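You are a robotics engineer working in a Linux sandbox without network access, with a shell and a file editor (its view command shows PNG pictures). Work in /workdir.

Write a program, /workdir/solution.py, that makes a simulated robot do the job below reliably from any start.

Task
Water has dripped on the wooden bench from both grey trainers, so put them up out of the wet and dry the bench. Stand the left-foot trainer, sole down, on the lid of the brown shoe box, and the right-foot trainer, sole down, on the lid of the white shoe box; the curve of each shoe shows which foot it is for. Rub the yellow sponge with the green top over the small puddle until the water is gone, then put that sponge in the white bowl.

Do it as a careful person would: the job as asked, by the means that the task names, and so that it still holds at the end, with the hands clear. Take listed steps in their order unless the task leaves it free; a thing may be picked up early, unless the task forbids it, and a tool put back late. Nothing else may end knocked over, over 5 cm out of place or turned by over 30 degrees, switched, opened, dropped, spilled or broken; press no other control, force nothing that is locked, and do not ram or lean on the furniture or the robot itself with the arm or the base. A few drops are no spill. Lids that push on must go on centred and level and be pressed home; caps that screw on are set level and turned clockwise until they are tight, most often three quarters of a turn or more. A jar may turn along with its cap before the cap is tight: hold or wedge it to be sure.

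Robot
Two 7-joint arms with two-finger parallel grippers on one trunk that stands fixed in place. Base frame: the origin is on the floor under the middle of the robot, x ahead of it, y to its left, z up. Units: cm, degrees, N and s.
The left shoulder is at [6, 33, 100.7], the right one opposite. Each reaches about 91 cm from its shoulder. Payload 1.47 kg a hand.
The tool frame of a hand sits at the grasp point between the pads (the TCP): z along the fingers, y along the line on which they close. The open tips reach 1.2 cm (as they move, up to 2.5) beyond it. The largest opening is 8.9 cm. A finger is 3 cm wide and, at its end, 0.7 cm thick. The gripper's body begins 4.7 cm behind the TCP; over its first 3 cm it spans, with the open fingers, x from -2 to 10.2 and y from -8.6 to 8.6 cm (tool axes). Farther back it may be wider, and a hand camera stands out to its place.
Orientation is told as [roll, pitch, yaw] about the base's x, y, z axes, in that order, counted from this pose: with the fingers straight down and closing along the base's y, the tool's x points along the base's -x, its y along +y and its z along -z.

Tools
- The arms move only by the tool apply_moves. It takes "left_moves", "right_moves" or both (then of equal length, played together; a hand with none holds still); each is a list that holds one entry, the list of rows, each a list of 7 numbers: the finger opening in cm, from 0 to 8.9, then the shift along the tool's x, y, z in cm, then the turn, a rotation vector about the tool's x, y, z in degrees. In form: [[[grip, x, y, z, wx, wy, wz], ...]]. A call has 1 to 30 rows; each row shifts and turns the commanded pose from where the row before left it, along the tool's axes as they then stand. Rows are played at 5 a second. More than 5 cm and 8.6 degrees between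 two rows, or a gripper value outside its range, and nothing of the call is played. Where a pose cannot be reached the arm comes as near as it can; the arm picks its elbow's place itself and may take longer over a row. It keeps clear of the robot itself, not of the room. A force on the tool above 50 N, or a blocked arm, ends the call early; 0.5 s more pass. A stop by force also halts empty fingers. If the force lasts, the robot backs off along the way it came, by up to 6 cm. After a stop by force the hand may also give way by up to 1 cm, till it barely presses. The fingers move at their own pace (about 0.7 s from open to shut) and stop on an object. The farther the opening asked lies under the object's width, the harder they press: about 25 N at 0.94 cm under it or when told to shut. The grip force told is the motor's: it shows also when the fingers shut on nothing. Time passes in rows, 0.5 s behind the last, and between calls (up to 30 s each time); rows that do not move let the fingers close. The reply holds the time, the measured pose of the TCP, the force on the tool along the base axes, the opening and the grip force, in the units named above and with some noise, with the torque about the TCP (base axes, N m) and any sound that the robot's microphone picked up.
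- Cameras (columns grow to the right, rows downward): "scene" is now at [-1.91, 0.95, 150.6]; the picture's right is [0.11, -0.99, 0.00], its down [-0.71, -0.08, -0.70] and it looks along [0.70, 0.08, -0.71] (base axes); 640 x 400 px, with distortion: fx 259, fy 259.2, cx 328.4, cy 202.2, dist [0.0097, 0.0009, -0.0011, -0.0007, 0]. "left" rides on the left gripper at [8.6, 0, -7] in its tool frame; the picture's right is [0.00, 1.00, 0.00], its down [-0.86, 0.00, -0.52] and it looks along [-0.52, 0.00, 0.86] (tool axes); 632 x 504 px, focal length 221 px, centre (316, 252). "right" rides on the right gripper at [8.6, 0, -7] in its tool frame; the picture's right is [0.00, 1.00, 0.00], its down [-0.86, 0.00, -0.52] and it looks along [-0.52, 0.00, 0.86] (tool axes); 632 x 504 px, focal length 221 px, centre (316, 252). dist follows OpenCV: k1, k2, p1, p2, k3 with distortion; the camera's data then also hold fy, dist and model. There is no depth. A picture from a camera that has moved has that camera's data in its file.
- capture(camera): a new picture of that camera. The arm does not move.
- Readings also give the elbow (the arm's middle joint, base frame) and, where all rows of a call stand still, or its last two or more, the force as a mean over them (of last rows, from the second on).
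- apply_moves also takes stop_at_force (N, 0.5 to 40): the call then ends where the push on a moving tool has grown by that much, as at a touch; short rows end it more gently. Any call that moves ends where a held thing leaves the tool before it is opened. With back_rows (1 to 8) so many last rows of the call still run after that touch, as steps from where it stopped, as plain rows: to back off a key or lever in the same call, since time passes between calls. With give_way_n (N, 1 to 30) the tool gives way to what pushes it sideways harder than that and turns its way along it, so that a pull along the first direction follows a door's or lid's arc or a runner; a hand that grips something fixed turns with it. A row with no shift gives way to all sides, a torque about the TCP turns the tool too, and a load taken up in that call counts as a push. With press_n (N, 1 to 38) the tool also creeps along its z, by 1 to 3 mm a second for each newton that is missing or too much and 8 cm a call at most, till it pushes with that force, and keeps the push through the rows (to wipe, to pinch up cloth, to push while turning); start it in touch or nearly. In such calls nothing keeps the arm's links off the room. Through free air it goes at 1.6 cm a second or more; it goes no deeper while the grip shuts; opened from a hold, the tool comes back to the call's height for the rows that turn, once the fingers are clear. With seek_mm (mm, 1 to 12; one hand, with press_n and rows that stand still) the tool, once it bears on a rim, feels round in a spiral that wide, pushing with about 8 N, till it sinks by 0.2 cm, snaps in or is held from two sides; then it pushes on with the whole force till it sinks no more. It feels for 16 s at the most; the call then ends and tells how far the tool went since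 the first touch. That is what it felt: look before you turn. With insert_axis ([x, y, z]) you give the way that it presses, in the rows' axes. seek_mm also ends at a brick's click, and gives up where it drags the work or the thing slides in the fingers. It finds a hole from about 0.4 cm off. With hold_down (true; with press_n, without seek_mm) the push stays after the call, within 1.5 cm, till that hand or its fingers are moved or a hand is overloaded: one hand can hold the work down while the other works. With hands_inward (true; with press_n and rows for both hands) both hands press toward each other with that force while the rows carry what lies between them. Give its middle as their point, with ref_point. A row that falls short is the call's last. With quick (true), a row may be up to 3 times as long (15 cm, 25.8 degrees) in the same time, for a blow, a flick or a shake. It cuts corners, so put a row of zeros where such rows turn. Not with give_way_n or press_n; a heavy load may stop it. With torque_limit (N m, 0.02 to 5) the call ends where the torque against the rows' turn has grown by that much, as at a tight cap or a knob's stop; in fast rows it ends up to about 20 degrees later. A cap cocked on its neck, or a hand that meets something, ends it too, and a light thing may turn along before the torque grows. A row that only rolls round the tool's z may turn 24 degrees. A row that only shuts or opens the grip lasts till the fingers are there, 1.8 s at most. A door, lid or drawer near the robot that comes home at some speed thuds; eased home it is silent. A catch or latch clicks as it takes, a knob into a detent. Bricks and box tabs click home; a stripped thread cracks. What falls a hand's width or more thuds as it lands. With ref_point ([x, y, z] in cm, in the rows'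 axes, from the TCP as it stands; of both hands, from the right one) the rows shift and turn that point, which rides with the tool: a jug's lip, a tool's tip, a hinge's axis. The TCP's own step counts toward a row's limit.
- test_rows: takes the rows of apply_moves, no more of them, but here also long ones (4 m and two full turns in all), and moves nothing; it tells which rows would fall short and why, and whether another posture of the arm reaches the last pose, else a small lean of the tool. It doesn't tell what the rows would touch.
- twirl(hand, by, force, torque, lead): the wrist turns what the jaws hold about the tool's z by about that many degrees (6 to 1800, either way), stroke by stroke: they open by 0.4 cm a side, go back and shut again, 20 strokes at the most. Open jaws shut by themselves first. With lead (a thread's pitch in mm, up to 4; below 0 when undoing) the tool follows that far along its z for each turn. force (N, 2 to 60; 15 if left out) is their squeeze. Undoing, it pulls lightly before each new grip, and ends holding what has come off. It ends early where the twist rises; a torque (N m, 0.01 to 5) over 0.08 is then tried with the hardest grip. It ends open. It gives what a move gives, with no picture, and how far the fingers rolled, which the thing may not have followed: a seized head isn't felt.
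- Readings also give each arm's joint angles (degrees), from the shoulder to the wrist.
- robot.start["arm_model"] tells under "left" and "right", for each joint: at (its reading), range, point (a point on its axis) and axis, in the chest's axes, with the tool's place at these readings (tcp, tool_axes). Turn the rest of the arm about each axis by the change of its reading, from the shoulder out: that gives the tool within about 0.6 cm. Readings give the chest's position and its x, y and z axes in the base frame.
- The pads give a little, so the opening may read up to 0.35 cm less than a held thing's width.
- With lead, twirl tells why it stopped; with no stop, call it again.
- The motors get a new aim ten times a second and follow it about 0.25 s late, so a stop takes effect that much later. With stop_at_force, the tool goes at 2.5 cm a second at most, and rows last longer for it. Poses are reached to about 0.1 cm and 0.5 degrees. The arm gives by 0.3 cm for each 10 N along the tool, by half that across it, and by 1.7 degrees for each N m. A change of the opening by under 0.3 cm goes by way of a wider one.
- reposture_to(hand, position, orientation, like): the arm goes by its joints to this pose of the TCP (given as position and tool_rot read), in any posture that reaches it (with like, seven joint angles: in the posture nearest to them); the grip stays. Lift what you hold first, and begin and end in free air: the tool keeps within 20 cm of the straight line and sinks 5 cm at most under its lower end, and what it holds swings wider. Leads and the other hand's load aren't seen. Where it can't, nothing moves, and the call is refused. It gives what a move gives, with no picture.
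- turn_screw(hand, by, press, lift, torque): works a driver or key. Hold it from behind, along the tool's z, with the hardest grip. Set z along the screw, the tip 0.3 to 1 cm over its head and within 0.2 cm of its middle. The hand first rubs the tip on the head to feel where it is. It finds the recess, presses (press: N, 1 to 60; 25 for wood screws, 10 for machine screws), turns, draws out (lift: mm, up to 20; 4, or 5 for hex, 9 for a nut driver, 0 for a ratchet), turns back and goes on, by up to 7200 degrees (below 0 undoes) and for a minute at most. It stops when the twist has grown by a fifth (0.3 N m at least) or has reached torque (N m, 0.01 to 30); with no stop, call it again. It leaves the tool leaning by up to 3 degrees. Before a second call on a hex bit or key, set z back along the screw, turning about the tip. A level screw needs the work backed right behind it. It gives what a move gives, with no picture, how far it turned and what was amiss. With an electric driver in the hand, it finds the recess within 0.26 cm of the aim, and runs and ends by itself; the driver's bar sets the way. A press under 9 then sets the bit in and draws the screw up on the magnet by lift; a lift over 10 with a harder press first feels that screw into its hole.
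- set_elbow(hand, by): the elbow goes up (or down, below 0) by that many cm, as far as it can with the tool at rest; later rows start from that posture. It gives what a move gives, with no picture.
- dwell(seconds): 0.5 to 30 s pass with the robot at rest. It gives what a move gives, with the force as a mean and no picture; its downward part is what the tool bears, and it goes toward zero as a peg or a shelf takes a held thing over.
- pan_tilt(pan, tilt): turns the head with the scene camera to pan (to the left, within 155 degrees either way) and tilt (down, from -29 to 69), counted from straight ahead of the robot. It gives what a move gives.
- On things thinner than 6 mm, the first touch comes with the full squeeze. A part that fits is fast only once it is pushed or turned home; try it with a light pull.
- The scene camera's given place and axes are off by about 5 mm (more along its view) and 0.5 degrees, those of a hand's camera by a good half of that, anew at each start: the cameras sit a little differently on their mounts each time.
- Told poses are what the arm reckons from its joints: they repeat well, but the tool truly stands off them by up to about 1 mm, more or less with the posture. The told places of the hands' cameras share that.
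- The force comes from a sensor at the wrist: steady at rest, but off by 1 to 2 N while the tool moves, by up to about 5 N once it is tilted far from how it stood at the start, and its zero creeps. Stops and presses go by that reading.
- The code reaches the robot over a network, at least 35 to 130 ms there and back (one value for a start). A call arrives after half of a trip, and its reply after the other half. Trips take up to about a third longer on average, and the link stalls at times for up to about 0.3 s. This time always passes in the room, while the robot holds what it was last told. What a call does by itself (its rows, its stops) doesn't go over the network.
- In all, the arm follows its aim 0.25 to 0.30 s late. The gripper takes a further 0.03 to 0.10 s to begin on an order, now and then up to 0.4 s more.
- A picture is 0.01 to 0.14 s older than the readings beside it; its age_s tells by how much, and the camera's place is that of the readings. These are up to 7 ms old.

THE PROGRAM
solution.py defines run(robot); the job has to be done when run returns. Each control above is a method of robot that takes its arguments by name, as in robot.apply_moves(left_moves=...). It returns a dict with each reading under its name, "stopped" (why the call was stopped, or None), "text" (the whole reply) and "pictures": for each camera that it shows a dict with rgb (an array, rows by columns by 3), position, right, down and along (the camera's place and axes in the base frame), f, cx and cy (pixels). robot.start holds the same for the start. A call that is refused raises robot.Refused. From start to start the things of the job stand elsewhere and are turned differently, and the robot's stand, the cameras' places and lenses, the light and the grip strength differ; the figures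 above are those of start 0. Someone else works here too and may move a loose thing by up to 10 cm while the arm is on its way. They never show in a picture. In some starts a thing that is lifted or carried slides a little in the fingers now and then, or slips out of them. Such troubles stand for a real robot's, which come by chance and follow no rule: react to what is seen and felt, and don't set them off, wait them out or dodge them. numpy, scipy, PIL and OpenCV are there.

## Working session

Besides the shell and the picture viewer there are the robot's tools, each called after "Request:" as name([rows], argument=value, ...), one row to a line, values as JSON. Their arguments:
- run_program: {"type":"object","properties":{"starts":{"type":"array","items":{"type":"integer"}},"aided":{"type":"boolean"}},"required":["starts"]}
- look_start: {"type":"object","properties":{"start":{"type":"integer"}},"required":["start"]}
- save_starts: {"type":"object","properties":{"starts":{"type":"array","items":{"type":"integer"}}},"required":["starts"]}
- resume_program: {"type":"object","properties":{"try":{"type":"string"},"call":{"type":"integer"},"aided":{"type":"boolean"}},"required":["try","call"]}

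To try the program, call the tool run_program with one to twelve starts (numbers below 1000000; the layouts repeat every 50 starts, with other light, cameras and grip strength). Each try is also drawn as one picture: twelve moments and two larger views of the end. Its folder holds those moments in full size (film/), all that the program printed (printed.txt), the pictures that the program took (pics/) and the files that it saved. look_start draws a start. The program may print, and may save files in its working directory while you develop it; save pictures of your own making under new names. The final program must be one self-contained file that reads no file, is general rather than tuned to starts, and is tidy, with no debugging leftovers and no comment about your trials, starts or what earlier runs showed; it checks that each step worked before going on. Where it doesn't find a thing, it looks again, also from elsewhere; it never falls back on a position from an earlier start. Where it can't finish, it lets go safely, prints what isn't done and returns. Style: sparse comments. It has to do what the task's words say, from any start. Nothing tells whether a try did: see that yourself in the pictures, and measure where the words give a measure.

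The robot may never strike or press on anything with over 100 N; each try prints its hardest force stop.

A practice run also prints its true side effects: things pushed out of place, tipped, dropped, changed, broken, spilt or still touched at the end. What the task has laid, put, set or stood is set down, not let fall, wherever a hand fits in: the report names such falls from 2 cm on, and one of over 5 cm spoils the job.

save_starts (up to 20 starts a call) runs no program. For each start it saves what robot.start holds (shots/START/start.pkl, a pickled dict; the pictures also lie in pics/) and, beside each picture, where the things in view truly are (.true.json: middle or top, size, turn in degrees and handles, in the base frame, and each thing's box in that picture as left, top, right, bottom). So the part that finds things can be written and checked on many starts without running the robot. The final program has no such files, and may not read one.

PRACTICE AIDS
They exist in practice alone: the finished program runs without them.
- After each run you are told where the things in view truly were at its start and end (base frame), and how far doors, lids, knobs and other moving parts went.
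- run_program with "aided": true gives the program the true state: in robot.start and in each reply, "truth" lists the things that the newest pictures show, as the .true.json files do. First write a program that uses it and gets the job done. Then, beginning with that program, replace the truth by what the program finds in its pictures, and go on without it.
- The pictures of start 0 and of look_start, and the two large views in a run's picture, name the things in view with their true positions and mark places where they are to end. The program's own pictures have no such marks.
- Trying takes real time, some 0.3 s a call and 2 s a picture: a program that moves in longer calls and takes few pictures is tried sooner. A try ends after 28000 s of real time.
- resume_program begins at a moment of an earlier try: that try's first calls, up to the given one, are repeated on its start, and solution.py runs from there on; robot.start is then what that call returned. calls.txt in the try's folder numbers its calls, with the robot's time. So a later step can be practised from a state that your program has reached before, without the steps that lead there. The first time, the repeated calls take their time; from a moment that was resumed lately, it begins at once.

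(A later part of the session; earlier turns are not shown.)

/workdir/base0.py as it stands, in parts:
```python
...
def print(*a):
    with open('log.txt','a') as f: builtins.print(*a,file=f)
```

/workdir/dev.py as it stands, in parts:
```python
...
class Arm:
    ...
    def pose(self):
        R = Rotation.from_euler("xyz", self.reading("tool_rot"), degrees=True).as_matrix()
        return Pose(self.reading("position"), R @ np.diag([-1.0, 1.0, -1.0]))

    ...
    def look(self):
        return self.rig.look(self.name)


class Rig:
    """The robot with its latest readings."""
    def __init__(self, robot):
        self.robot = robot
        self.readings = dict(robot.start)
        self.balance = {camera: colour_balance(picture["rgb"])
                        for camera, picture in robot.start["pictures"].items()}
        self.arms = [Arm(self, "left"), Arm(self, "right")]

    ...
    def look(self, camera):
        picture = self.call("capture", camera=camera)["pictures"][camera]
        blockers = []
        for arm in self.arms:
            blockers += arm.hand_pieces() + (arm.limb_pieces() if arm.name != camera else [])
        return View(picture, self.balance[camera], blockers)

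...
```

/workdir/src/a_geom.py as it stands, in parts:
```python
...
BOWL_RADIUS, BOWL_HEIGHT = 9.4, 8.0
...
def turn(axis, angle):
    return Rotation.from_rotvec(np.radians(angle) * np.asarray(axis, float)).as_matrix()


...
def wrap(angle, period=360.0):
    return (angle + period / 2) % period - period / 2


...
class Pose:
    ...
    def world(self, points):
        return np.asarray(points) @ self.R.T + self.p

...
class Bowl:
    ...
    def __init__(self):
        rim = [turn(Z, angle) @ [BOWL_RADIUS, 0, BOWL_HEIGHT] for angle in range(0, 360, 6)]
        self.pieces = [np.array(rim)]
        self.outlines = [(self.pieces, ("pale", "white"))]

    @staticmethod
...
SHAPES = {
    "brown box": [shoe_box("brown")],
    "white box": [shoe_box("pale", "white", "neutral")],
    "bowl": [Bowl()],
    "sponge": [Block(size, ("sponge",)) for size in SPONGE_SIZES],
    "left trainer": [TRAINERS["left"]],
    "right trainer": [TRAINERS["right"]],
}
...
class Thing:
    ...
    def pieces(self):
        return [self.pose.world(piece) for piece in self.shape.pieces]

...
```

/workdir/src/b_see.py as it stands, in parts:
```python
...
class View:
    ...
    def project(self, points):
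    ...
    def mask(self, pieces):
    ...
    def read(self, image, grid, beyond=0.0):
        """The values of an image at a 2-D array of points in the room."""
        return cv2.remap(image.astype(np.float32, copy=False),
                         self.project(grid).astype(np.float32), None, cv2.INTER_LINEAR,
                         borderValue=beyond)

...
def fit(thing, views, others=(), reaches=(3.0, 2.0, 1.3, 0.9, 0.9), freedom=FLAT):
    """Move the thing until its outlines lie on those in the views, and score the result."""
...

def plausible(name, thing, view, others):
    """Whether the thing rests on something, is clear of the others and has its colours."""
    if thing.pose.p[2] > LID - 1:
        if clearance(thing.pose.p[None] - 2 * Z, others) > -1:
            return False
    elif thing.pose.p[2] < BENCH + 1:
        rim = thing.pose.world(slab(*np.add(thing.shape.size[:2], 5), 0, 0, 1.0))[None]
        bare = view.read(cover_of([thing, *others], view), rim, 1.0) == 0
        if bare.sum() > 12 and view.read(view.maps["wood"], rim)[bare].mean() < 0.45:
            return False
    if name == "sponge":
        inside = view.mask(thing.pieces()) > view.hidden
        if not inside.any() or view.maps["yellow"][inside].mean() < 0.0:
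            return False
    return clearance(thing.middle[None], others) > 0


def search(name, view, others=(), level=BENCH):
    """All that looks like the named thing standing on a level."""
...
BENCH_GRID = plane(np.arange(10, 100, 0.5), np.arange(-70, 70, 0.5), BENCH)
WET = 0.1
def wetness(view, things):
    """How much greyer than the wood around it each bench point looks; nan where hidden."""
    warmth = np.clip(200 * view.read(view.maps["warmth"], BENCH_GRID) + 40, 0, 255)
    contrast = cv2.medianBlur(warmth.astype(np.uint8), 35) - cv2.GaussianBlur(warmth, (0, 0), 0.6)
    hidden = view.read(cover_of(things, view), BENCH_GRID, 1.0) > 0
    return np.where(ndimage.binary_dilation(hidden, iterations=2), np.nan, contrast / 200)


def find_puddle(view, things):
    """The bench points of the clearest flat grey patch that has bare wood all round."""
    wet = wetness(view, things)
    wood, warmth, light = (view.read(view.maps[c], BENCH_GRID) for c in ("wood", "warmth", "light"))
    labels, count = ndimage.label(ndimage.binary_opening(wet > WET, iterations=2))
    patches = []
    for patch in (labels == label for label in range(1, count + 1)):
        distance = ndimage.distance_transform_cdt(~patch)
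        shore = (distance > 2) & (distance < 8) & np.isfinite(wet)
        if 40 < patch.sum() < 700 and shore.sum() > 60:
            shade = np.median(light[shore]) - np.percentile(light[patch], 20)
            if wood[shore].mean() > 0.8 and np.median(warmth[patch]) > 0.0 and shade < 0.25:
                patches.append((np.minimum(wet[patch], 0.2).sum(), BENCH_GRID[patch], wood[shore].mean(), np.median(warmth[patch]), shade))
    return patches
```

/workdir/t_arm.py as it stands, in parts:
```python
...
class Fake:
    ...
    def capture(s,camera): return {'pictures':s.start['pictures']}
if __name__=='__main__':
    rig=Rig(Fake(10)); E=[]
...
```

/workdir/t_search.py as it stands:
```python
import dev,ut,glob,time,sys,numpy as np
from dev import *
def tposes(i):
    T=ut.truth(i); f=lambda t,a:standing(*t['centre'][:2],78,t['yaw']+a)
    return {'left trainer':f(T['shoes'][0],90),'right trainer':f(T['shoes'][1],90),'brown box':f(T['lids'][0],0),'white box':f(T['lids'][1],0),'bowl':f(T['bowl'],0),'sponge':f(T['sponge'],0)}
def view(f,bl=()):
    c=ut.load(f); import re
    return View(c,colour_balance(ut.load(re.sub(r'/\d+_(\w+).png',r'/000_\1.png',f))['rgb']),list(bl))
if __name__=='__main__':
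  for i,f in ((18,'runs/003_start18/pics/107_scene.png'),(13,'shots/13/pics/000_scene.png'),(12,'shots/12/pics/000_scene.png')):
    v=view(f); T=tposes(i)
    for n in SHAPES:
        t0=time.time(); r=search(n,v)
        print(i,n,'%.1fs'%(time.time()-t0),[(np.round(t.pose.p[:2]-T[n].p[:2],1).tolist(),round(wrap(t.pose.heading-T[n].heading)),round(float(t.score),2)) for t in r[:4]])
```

```bash
cd /workdir && python3 - <<'EOF'
s=open('src/a_geom.py').read()
s=s.replace('''        rim = [turn(Z, angle) @ [BOWL_RADIUS, 0, BOWL_HEIGHT] for angle in range(0, 360, 6)]
        self.pieces = [np.array(rim)]
        self.outlines = [(self.pieces, ("pale", "white"))]
''','''        rim = np.array([turn(Z, a) @ [BOWL_RADIUS, 0, BOWL_HEIGHT] for a in range(0, 360, 6)])
        self.pieces = [np.vstack([rim, rim * [0.82, 0.82, 0.45], rim * [0.45, 0.45, 0]])]
        self.outlines = [([rim], ("pale", "white"))]
''')
open('src/a_geom.py','w').write(s)
s=open('src/b_see.py').read()
s=s[:s.index('def find_puddle')]+'''def find_puddle(view, things):
    """The points of the clearest grey film that the wood shows through and surrounds."""
    wet = wetness(view, things)
    warmth, light = (view.read(view.maps[name], BENCH_GRID) for name in ("warmth", "light"))
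    labels, count = ndimage.label(ndimage.binary_opening(wet > WET, iterations=2))
    patches = []
    for patch in (labels == label for label in range(1, count + 1)):
        distance = ndimage.distance_transform_cdt(~patch)
        shore = (distance > 2) & (distance < 8) & np.isfinite(wet)
        if 40 < patch.sum() < 700 and shore.sum() > 60:
            shade = np.median(light[shore]) - np.percentile(light[patch], 20)
            shows_wood = np.percentile(warmth[patch], 70) > 0.15
            if shows_wood and np.mean(warmth[shore] > 0.25) > 0.95 and -0.12 < shade < 0.25:
                patches.append(patch)
    if not patches:
        return None
    return BENCH_GRID[max(patches, key=lambda patch: np.sum(np.minimum(wet[patch], 0.2) - WET))]


'''
open('src/b_see.py','w').write(s)
EOF
cat src/a_geom.py src/b_see.py src/c_arm.py > dev.py
cat > t_all.py <<'EOF'
from t_arm import *
from t_search import tposes
import time,collections
if __name__=='__main__':
  R=collections.defaultdict(list); F=collections.defaultdict(list)
  for i in range(20):
    rig=Rig(Fake(i)); T={n:Thing(SHAPES[n][0],p) for n,p in tposes(i).items()}; c=T['brown box'].pose.p+[-27,-27,0]
    for cam in('scene','left','right'):
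        v=rig.look(cam); P=find_puddle(v,list(T.values()))
        if P is None or np.linalg.norm(P.mean(0)-c)>2.5: print('puddle',i,cam,None if P is None else P.mean(0)-c)
        for n in SHAPES:
            if n=='right trainer': continue
            oth=[T[k] for k in list(SHAPES)[:list(SHAPES).index(n)]]
            r=[t for t in search(n,v,oth) if t.seen>0.4 and plausible(n,t,v,oth)]
            good=lambda t,n=n:np.linalg.norm(t.pose.p-T[n].pose.p)<3 and ('trainer' not in n or abs(wrap(t.pose.heading-T[n].pose.heading))<10)
            if fit(T[n],[v],oth).seen>0.6: R[n,cam=='scene'].append(max([t.score for t in r if good(t)],default=0))
            bad=[t for t in r if not good(t) and not('trainer' in n and good(t,'right trainer'))]
            F[n,cam=='scene'].append(max([t.score for t in bad],default=0))
            if n=='sponge':
                for t in bad:
                    ins=v.mask(t.pieces())>v.hidden
                    if t.score>.4: print(i,cam,'false sponge %.2f'%t.score,t.shape.size,(t.pose.p-T[n].pose.p).round(),[v.maps[c][ins].mean().round(2) for c in('green','yellow')])
  for k in R: print(k,'true',np.sort(R[k]).round(2)[:12],len(R[k]),'false',np.sort(F[k])[::-1].round(2)[:6])
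EOF
python3 t_all.py
```

```text
0 scene false sponge 0.57 (9.0, 6.0, 3.2) [ 3. 57.  0.] [np.float32(0.0), np.float32(0.95)]
0 scene false sponge 0.48 (9.0, 6.0, 3.2) [ 4. 56.  0.] [np.float32(0.0), np.float32(0.95)]
0 scene false sponge 0.54 (9.0, 3.2, 6.2) [ 4. 54.  0.] [np.float32(0.0), np.float32(0.96)]
0 left false sponge 0.52 (9.0, 6.0, 3.2) [ 2. 56.  0.] [np.float32(0.0), np.float32(0.94)]
0 left false sponge 0.50 (9.0, 6.0, 3.2) [ 2. 67.  0.] [np.float32(0.0), np.float32(0.92)]
0 left false sponge 0.43 (9.0, 3.2, 6.2) [ 3. 54.  0.] [np.float32(0.0), np.float32(0.96)]
0 left false sponge 0.49 (9.0, 3.2, 6.2) [ 2. 65.  0.] [np.float32(0.0), np.float32(0.88)]
1 scene false sponge 0.50 (9.0, 6.0, 3.2) [ 8. 51.  0.] [np.float32(0.0), np.float32(0.97)]
1 scene false sponge 0.52 (9.0, 6.0, 3.2) [ 8. 63.  0.] [np.float32(0.0), np.float32(0.94)]
1 scene false sponge 0.46 (9.0, 3.2, 6.2) [ 7. 51.  0.] [np.float32(0.0), np.float32(0.95)]
1 left false sponge 0.50 (9.0, 6.0, 3.2) [ 7. 51.  0.] [np.float32(0.0), np.float32(0.97)]
1 left false sponge 0.51 (9.0, 6.0, 3.2) [ 7. 63.  0.] [np.float32(0.0), np.float32(0.93)]
1 left false sponge 0.42 (9.0, 3.2, 6.2) [ 9. 48.  0.] [np.float32(0.0), np.float32(0.97)]
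1 right false sponge 0.50 (9.0, 6.0, 3.2) [ 8. 61.  0.] [np.float32(0.0), np.float32(0.94)]
1 right false sponge 0.48 (9.0, 6.0, 3.2) [10. 50.  0.] [np.float32(0.0), np.float32(0.96)]
1 right false sponge 0.51 (9.0, 3.2, 6.2) [ 6. 57.  0.] [np.float32(0.0), np.float32(0.91)]
1 right false sponge 0.50 (9.0, 3.2, 6.2) [ 6. 56.  0.] [np.float32(0.0), np.float32(0.92)]
2 scene false sponge 0.51 (9.0, 6.0, 3.2) [ 6. 70.  0.] [np.float32(0.0), np.float32(0.96)]
2 scene false sponge 0.51 (9.0, 6.0, 3.2) [ 5. 82.  0.] [np.float32(0.0), np.float32(0.92)]
2 scene false sponge 0.41 (9.0, 3.2, 6.2) [ 7. 67.  0.] [np.float32(0.0), np.float32(0.97)]
2 left false sponge 0.50 (9.0, 6.0, 3.2) [ 5. 71.  0.] [np.float32(0.0), np.float32(0.97)]
2 left false sponge 0.50 (9.0, 6.0, 3.2) [ 5. 82.  0.] [np.float32(0.0), np.float32(0.93)]
2 left false sponge 0.45 (9.0, 3.2, 6.2) [ 4. 78.  0.] [np.float32(0.0), np.float32(0.96)]
2 right false sponge 0.67 (9.0, 6.0, 3.2) [ 8. 69.  0.] [np.float32(0.0), np.float32(0.89)]
3 scene false sponge 0.51 (9.0, 6.0, 3.2) [ 4. 71.  0.] [np.float32(0.0), np.float32(0.93)]
3 left false sponge 0.50 (9.0, 6.0, 3.2) [ 4. 69.  0.] [np.float32(0.0), np.float32(0.93)]
3 right false sponge 0.50 (9.0, 6.0, 3.2) [ 4. 66.  0.] [np.float32(0.0), np.float32(0.93)]
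3 right false sponge 0.51 (9.0, 6.0, 3.2) [ 5. 56.  0.] [np.float32(0.0), np.float32(0.93)]
3 right false sponge 0.40 (9.0, 3.2, 6.2) [ 5. 54.  0.] [np.float32(0.0), np.float32(0.91)]
3 right false sponge 0.53 (9.0, 3.2, 6.2) [ 2. 63.  0.] [np.float32(0.0), np.float32(0.9)]
4 scene false sponge 0.50 (9.0, 6.0, 3.2) [ 5. 47.  0.] [np.float32(0.0), np.float32(0.97)]
4 scene false sponge 0.52 (9.0, 6.0, 3.2) [ 4. 59.  0.] [np.float32(0.0), np.float32(0.93)]
4 scene false sponge 0.63 (9.0, 3.2, 6.2) [-3. -0.  0.] [np.float32(0.61), np.float32(0.14)]
4 scene false sponge 0.42 (9.0, 3.2, 6.2) [ 6. 45.  0.] [np.float32(0.0), np.float32(0.97)]
4 right false sponge 0.51 (9.0, 6.0, 3.2) [ 7. 58.  0.] [np.float32(0.0), np.float32(0.92)]
4 right false sponge 0.52 (9.0, 6.0, 3.2) [ 9. 48.  0.] [np.float32(0.0), np.float32(0.9)]
4 right false sponge 0.41 (9.0, 3.2, 6.2) [ 8. 46.  0.] [np.float32(0.0), np.float32(0.87)]
4 right false sponge 0.57 (9.0, 3.2, 6.2) [ 6. 56.  0.] [np.float32(0.0), np.float32(0.88)]
5 scene false sponge 0.43 (9.0, 6.0, 3.2) [ 4. 57.  0.] [np.float32(0.0), np.float32(0.98)]
5 scene false sponge 0.92 (9.0, 3.2, 6.2) [41. 30.  0.] [np.float32(0.1), np.float32(0.16)]
5 left false sponge 0.49 (9.0, 6.0, 3.2) [ 2. 68.  0.] [np.float32(0.0), np.float32(0.91)]
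5 right false sponge 0.55 (9.0, 6.0, 3.2) [ 3. 54.  0.] [np.float32(0.0), np.float32(0.86)]
6 scene false sponge 0.47 (9.0, 6.0, 3.2) [ 8. 55.  0.] [np.float32(0.0), np.float32(0.96)]
6 scene false sponge 0.42 (9.0, 3.2, 6.2) [ 5. 56.  0.] [np.float32(0.0), np.float32(0.96)]
6 scene false sponge 0.47 (9.0, 3.2, 6.2) [ 5. 65.  0.] [np.float32(0.0), np.float32(0.96)]
6 left false sponge 0.51 (9.0, 6.0, 3.2) [ 7. 58.  0.] [np.float32(0.0), np.float32(0.97)]
6 left false sponge 0.51 (9.0, 6.0, 3.2) [ 6. 69.  0.] [np.float32(0.0), np.float32(0.94)]
6 left false sponge 0.51 (9.0, 3.2, 6.2) [ 5. 64.  0.] [np.float32(0.0), np.float32(0.96)]
7 scene false sponge 0.57 (9.0, 6.0, 3.2) [ 7. 50.  0.] [np.float32(0.0), np.float32(0.97)]
7 scene false sponge 0.83 (9.0, 6.0, 3.2) [50. 26.  0.] [np.float32(0.12), np.float32(0.19)]
7 scene false sponge 0.93 (9.0, 3.2, 6.2) [47. 24.  0.] [np.float32(0.11), np.float32(0.15)]
7 left false sponge 0.48 (9.0, 6.0, 3.2) [ 5. 61.  0.] [np.float32(0.0), np.float32(0.9)]
7 right false sponge 0.49 (9.0, 6.0, 3.2) [ 6. 59.  0.] [np.float32(0.0), np.float32(0.91)]
7 right false sponge 0.50 (9.0, 6.0, 3.2) [ 7. 48.  0.] [np.float32(0.0), np.float32(0.92)]
7 right false sponge 0.41 (9.0, 3.2, 6.2) [ 7. 47.  0.] [np.float32(0.0), np.float32(0.9)]
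7 right false sponge 0.49 (9.0, 3.2, 6.2) [ 4. 56.  0.] [np.float32(0.0), np.float32(0.85)]
8 scene false sponge 0.49 (9.0, 6.0, 3.2) [ 6. 52.  0.] [np.float32(0.0), np.float32(0.97)]
8 scene false sponge 0.46 (9.0, 3.2, 6.2) [ 5. 52.  0.] [np.float32(0.0), np.float32(0.96)]
8 scene false sponge 0.48 (9.0, 3.2, 6.2) [ 4. 60.  0.] [np.float32(0.0), np.float32(0.96)]
8 left false sponge 0.51 (9.0, 6.0, 3.2) [ 7. 53.  0.] [np.float32(0.0), np.float32(0.97)]
8 left false sponge 0.51 (9.0, 6.0, 3.2) [ 7. 64.  0.] [np.float32(0.0), np.float32(0.95)]
8 left false sponge 0.50 (9.0, 3.2, 6.2) [ 5. 59.  0.] [np.float32(0.0), np.float32(0.97)]
8 left false sponge 0.43 (9.0, 3.2, 6.2) [ 6. 53.  0.] [np.float32(0.0), np.float32(0.97)]
8 right false sponge 0.51 (9.0, 3.2, 6.2) [21. 55.  0.] [np.float32(0.0), np.float32(0.72)]
8 right false sponge 0.55 (9.0, 3.2, 6.2) [43. 30.  0.] [np.float32(0.13), np.float32(0.2)]
9 scene false sponge 0.50 (9.0, 6.0, 3.2) [ 3. 62.  0.] [np.float32(0.0), np.float32(0.97)]
9 scene false sponge 0.46 (9.0, 6.0, 3.2) [ 2. 68.  0.] [np.float32(0.0), np.float32(0.95)]
9 scene false sponge 0.45 (9.0, 3.2, 6.2) [ 1. 61.  0.] [np.float32(0.0), np.float32(0.95)]
9 scene false sponge 0.52 (9.0, 3.2, 6.2) [ 1. 68.  0.] [np.float32(0.0), np.float32(0.95)]
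9 left false sponge 0.51 (9.0, 6.0, 3.2) [ 1. 59.  0.] [np.float32(0.0), np.float32(0.97)]
9 left false sponge 0.50 (9.0, 6.0, 3.2) [ 1. 70.  0.] [np.float32(0.0), np.float32(0.93)]
9 left false sponge 0.47 (9.0, 3.2, 6.2) [-0. 66.  0.] [np.float32(0.0), np.float32(0.94)]
9 right false sponge 0.57 (9.0, 6.0, 3.2) [ 2. 57.  0.] [np.float32(0.0), np.float32(0.84)]
9 right false sponge 0.48 (9.0, 3.2, 6.2) [ 0. 65.  0.] [np.float32(0.0), np.float32(0.94)]
10 scene false sponge 0.51 (9.0, 6.0, 3.2) [ 5. 53.  0.] [np.float32(0.0), np.float32(0.97)]
10 scene false sponge 0.52 (9.0, 6.0, 3.2) [ 4. 64.  0.] [np.float32(0.0), np.float32(0.94)]
10 scene false sponge 0.41 (9.0, 3.2, 6.2) [ 7. 50.  0.] [np.float32(0.0), np.float32(0.97)]
10 scene false sponge 0.49 (9.0, 3.2, 6.2) [ 3. 61.  0.] [np.float32(0.0), np.float32(0.97)]
10 left false sponge 0.51 (9.0, 6.0, 3.2) [ 5. 53.  0.] [np.float32(0.0), np.float32(0.97)]
10 left false sponge 0.49 (9.0, 6.0, 3.2) [ 4. 64.  0.] [np.float32(0.0), np.float32(0.95)]
10 left false sponge 0.49 (9.0, 3.2, 6.2) [ 3. 60.  0.] [np.float32(0.0), np.float32(0.98)]
11 scene false sponge 0.48 (9.0, 6.0, 3.2) [ 7. 60.  0.] [np.float32(0.0), np.float32(0.95)]
11 scene false sponge 0.46 (9.0, 3.2, 6.2) [ 7. 58.  0.] [np.float32(0.0), np.float32(0.95)]
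11 left false sponge 0.52 (9.0, 6.0, 3.2) [ 6. 63.  0.] [np.float32(0.0), np.float32(0.97)]
11 left false sponge 0.51 (9.0, 6.0, 3.2) [ 6. 75.  0.] [np.float32(0.0), np.float32(0.93)]
11 left false sponge 0.40 (9.0, 3.2, 6.2) [ 8. 61.  0.] [np.float32(0.0), np.float32(0.98)]
11 left false sponge 0.47 (9.0, 3.2, 6.2) [ 4. 71.  0.] [np.float32(0.0), np.float32(0.94)]
11 right false sponge 0.50 (9.0, 6.0, 3.2) [ 7. 61.  0.] [np.float32(0.0), np.float32(0.95)]
12 scene false sponge 0.49 (9.0, 6.0, 3.2) [ 3. 65.  0.] [np.float32(0.0), np.float32(0.97)]
12 scene false sponge 0.51 (9.0, 6.0, 3.2) [ 3. 77.  0.] [np.float32(0.0), np.float32(0.95)]
12 scene false sponge 0.41 (9.0, 3.2, 6.2) [ 5. 62.  0.] [np.float32(0.0), np.float32(0.96)]
12 left false sponge 0.50 (9.0, 6.0, 3.2) [ 3. 64.  0.] [np.float32(0.0), np.float32(0.97)]
12 left false sponge 0.49 (9.0, 6.0, 3.2) [ 3. 76.  0.] [np.float32(0.0), np.float32(0.94)]
12 left false sponge 0.45 (9.0, 3.2, 6.2) [ 2. 72.  0.] [np.float32(0.0), np.float32(0.97)]
12 right false sponge 0.52 (9.0, 6.0, 3.2) [ 5. 65.  0.] [np.float32(0.0), np.float32(0.93)]
12 right false sponge 0.41 (9.0, 3.2, 6.2) [ 5. 63.  0.] [np.float32(0.0), np.float32(0.9)]
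13 scene false sponge 0.50 (9.0, 6.0, 3.2) [ 4. 75.  0.] [np.float32(0.0), np.float32(0.97)]
13 scene false sponge 0.41 (9.0, 3.2, 6.2) [ 6. 72.  0.] [np.float32(0.0), np.float32(0.96)]
13 left false sponge 0.50 (9.0, 6.0, 3.2) [ 6. 76.  0.] [np.float32(0.0), np.float32(0.98)]
13 left false sponge 0.47 (9.0, 6.0, 3.2) [ 6. 87.  0.] [np.float32(0.0), np.float32(0.95)]
13 left false sponge 0.46 (9.0, 3.2, 6.2) [ 5. 75.  0.] [np.float32(0.0), np.float32(0.97)]
13 left false sponge 0.46 (9.0, 3.2, 6.2) [ 4. 83.  0.] [np.float32(0.0), np.float32(0.97)]
14 scene false sponge 0.50 (9.0, 6.0, 3.2) [ 4. 57.  0.] [np.float32(0.0), np.float32(0.97)]
14 scene false sponge 0.51 (9.0, 6.0, 3.2) [ 4. 70.  0.] [np.float32(0.0), np.float32(0.94)]
14 scene false sponge 0.42 (9.0, 3.2, 6.2) [ 6. 55.  0.] [np.float32(0.0), np.float32(0.95)]
14 left false sponge 0.57 (9.0, 6.0, 3.2) [ 3. 57.  0.] [np.float32(0.0), np.float32(0.97)]
14 right false sponge 0.52 (9.0, 6.0, 3.2) [ 5. 56.  0.] [np.float32(0.0), np.float32(0.87)]
15 scene false sponge 0.48 (9.0, 6.0, 3.2) [ 8. 69.  0.] [np.float32(0.0), np.float32(0.95)]
15 scene false sponge 0.54 (9.0, 6.0, 3.2) [ 6. 83.  0.] [np.float32(0.0), np.float32(0.92)]
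15 scene false sponge 0.45 (9.0, 3.2, 6.2) [ 5. 70.  0.] [np.float32(0.0), np.float32(0.95)]
15 scene false sponge 0.48 (9.0, 3.2, 6.2) [ 5. 80.  0.] [np.float32(0.0), np.float32(0.94)]
15 left false sponge 0.50 (9.0, 6.0, 3.2) [ 8. 70.  0.] [np.float32(0.0), np.float32(0.98)]
15 left false sponge 0.50 (9.0, 6.0, 3.2) [ 7. 82.  0.] [np.float32(0.0), np.float32(0.94)]
15 left false sponge 0.43 (9.0, 3.2, 6.2) [ 6. 70.  0.] [np.float32(0.0), np.float32(0.97)]
15 left false sponge 0.47 (9.0, 3.2, 6.2) [ 6. 78.  0.] [np.float32(0.0), np.float32(0.96)]
15 right false sponge 0.63 (9.0, 6.0, 3.2) [ 8. 68.  0.] [np.float32(0.0), np.float32(0.79)]
15 right false sponge 0.48 (9.0, 3.2, 6.2) [ 9. 67.  0.] [np.float32(0.0), np.float32(0.81)]
16 scene false sponge 0.46 (9.0, 3.2, 6.2) [ 4. 67.  0.] [np.float32(0.0), np.float32(0.94)]
16 left false sponge 0.49 (9.0, 6.0, 3.2) [ 5. 69.  0.] [np.float32(0.0), np.float32(0.91)]
16 right false sponge 0.55 (9.0, 6.0, 3.2) [ 7. 57.  0.] [np.float32(0.0), np.float32(0.85)]
17 scene false sponge 0.50 (9.0, 6.0, 3.2) [ 7. 55.  0.] [np.float32(0.0), np.float32(0.96)]
17 scene false sponge 0.44 (9.0, 6.0, 3.2) [ 6. 63.  0.] [np.float32(0.0), np.float32(0.94)]
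17 scene false sponge 0.41 (9.0, 3.2, 6.2) [ 8. 52.  0.] [np.float32(0.0), np.float32(0.96)]
17 left false sponge 0.54 (9.0, 6.0, 3.2) [ 6. 55.  0.] [np.float32(0.0), np.float32(0.96)]
17 left false sponge 0.49 (9.0, 6.0, 3.2) [ 5. 65.  0.] [np.float32(0.0), np.float32(0.9)]
17 right false sponge 0.58 (9.0, 6.0, 3.2) [ 7. 53.  0.] [np.float32(0.0), np.float32(0.9)]
17 right false sponge 0.52 (9.0, 3.2, 6.2) [ 7. 51.  0.] [np.float32(0.0), np.float32(0.92)]
18 scene false sponge 0.52 (9.0, 6.0, 3.2) [ 5. 72.  0.] [np.float32(0.0), np.float32(0.97)]
18 scene false sponge 0.52 (9.0, 6.0, 3.2) [ 5. 84.  0.] [np.float32(0.0), np.float32(0.92)]
18 scene false sponge 0.41 (9.0, 3.2, 6.2) [ 7. 69.  0.] [np.float32(0.0), np.float32(0.97)]
18 left false sponge 0.50 (9.0, 6.0, 3.2) [ 6. 72.  0.] [np.float32(0.0), np.float32(0.97)]
18 left false sponge 0.51 (9.0, 6.0, 3.2) [ 6. 84.  0.] [np.float32(0.0), np.float32(0.93)]
18 left false sponge 0.41 (9.0, 3.2, 6.2) [ 7. 69.  0.] [np.float32(0.0), np.float32(0.97)]
18 right false sponge 0.55 (9.0, 6.0, 3.2) [ 8. 69.  0.] [np.float32(0.0), np.float32(0.91)]
18 right false sponge 0.43 (9.0, 3.2, 6.2) [ 8. 68.  0.] [np.float32(0.0), np.float32(0.88)]
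19 scene false sponge 0.49 (9.0, 6.0, 3.2) [-10.  60.   0.] [np.float32(0.0), np.float32(0.95)]
19 scene false sponge 0.44 (9.0, 3.2, 6.2) [-11.  59.   0.] [np.float32(0.0), np.float32(0.95)]
19 left false sponge 0.50 (9.0, 6.0, 3.2) [-12.  60.   0.] [np.float32(0.0), np.float32(0.97)]
19 left false sponge 0.49 (9.0, 6.0, 3.2) [-12.  71.   0.] [np.float32(0.0), np.float32(0.94)]
19 left false sponge 0.49 (9.0, 3.2, 6.2) [-13.  66.   0.] [np.float32(0.0), np.float32(0.97)]
19 left false sponge 0.44 (9.0, 3.2, 6.2) [-13.  59.   0.] [np.float32(0.0), np.float32(0.97)]
19 right false sponge 0.65 (9.0, 6.0, 3.2) [-9. 59.  0.] [np.float32(0.0), np.float32(0.93)]
19 right false sponge 0.53 (9.0, 3.2, 6.2) [-10.  58.   0.] [np.float32(0.0), np.float32(0.9)]
('bowl', True) true [0.   0.   0.89 0.89 0.89 0.89 0.9  0.91 0.93 0.93 0.94 0.94] 20 false [0.97 0.71 0.66 0.59 0.59 0.57]
('sponge', True) true [0.93 0.94 0.94 0.95 0.95 0.95 0.95 0.96 0.96 0.96 0.96 0.96] 20 false [0.93 0.92 0.63 0.57 0.54 0.52]
('left trainer', True) true [0.   0.76 0.8  0.86 0.87 0.88 0.91 0.93 0.94 0.94 0.95 0.95] 20 false [0.55 0.32 0.28 0.27 0.2  0.12]
('brown box', False) true [0.   0.   0.   0.   0.48 0.49 0.52 0.54 0.59 0.6  0.62 0.63] 28 false [0 0 0 0 0 0]
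('bowl', False) true [0.9  0.9  0.91 0.91 0.92 0.92 0.92 0.92 0.92 0.93 0.93 0.93] 33 false [0.65 0.64 0.59 0.57 0.57 0.52]
('sponge', False) true [0.   0.8  0.89 0.89 0.91 0.92 0.93 0.93 0.93 0.93 0.94 0.94] 40 false [0.67 0.65 0.63 0.58 0.57 0.57]
('left trainer', False) true [0.   0.   0.   0.   0.69 0.74 0.76 0.76 0.76 0.77 0.78 0.79] 40 false [0.77 0.76 0.73 0.71 0.68 0.68]
('white box', False) true [0.   0.   0.   0.88 0.89 0.89 0.9  0.9  0.9  0.9  0.91 0.91] 30 false [0.59 0.58 0.55 0.55 0.52 0.5 ]
('brown box', True) true [0.   0.55 0.61 0.64 0.72 0.73 0.74 0.75 0.76] 9 false [0 0 0 0 0 0]
('white box', True) true [0.   0.   0.   0.   0.85 0.88 0.9  0.99] 8 false [0.75 0.7  0.68 0.58 0.57 0.39]
```

```bash
cd /workdir && python3 - <<'EOF'
s=open('src/b_see.py').read()
s=s.replace('''        if not inside.any() or view.maps["yellow"][inside].mean() < 0.0:
            return False
''','''        green, yellow = (view.maps[colour][inside].sum() for colour in ("green", "yellow"))
        if green + yellow <= 0.5 * inside.sum() or (not expected and green < 0.05 * yellow):
            return False
''').replace("def plausible(name, thing, view, others):","def plausible(name, thing, view, others, expected=False):")
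open('src/b_see.py','w').write(s)
EOF
cat src/a_geom.py src/b_see.py src/c_arm.py > dev.py
cat > t_miss.py <<'EOF'
from t_arm import *
from t_search import tposes
def draw(im,v,t,col):
    for pieces,_ in t.shape.outlines: cv2.drawContours(im,cv2.findContours(v.mask([t.pose.world(p) for p in pieces]),0,1)[0],-1,col,1)
    u=v.project(t.middle).astype(int); cv2.putText(im,'%.2f'%t.score,(int(u[0]),int(u[1])),0,.45,col,1)
if __name__=='__main__':
  o=[]
  for i in range(20):
    rig=Rig(Fake(i)); T={n:Thing(SHAPES[n][0],p) for n,p in tposes(i).items()}
    for cam in('scene','left','right'):
        v=rig.look(cam); im=rig.readings['pictures'][cam]['rgb'][...,::-1].copy(); hit=0
        for n in list(SHAPES)[:5]:
            oth=[T[k] for k in list(SHAPES)[:list(SHAPES).index(n)]]
            a=search(n,v,oth); r=[t for t in a if t.seen>0.4 and plausible(n,t,v,oth)]
            good=lambda t,n=n:np.linalg.norm(t.pose.p-T[n].pose.p)<3 and ('trainer' not in n or abs(wrap(t.pose.heading-T[n].pose.heading))<10)
            f=fit(T[n],[v],oth)
            if f.seen>0.6 and not any(map(good,r)): print(i,cam,n,'missed; fit %.2f %.2f'%(f.score,f.seen),plausible(n,f,v,oth),any(map(good,a)))
            for t in r:
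                if not good(t) and not('trainer' in n and good(t,'right trainer')) and t.score>.66: draw(im,v,t,(0,0,255)); hit=1
        if hit: cv2.putText(im,str(i),(5,25),0,.8,(0,255,0),2); o.append(cv2.resize(im,(480,340)))
  o=(o+[o[0]*0]*12)[:12]
  cv2.imwrite('v/a.png',np.vstack([np.hstack(o[i:i+4]) for i in (0,4,8)]))
EOF
python3 t_miss.py
```

```text
1 scene white box missed; fit 0.96 0.63 True False
1 left white box missed; fit 0.96 0.65 True False
1 right brown box missed; fit 0.55 0.66 True False
2 right left trainer missed; fit 0.87 0.77 True False
3 scene white box missed; fit 0.92 0.64 True False
3 right brown box missed; fit 0.55 0.62 True False
4 scene bowl missed; fit 0.98 1.00 True False
4 right sponge missed; fit 0.98 0.61 True False
6 right white box missed; fit 0.92 0.83 True False
6 right left trainer missed; fit 0.99 0.65 True False
7 scene left trainer missed; fit 0.74 0.66 True False
7 left brown box missed; fit 0.63 0.78 False True
8 scene brown box missed; fit 0.60 0.64 True False
9 scene white box missed; fit 0.95 0.62 True False
10 scene bowl missed; fit 0.53 0.81 True False
10 right left trainer missed; fit 0.93 0.74 True False
11 right brown box missed; fit 0.44 0.73 True False
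13 right left trainer missed; fit 0.79 0.77 True False
15 left white box missed; fit 0.98 0.62 True False
18 scene white box missed; fit 0.90 0.69 True False
```

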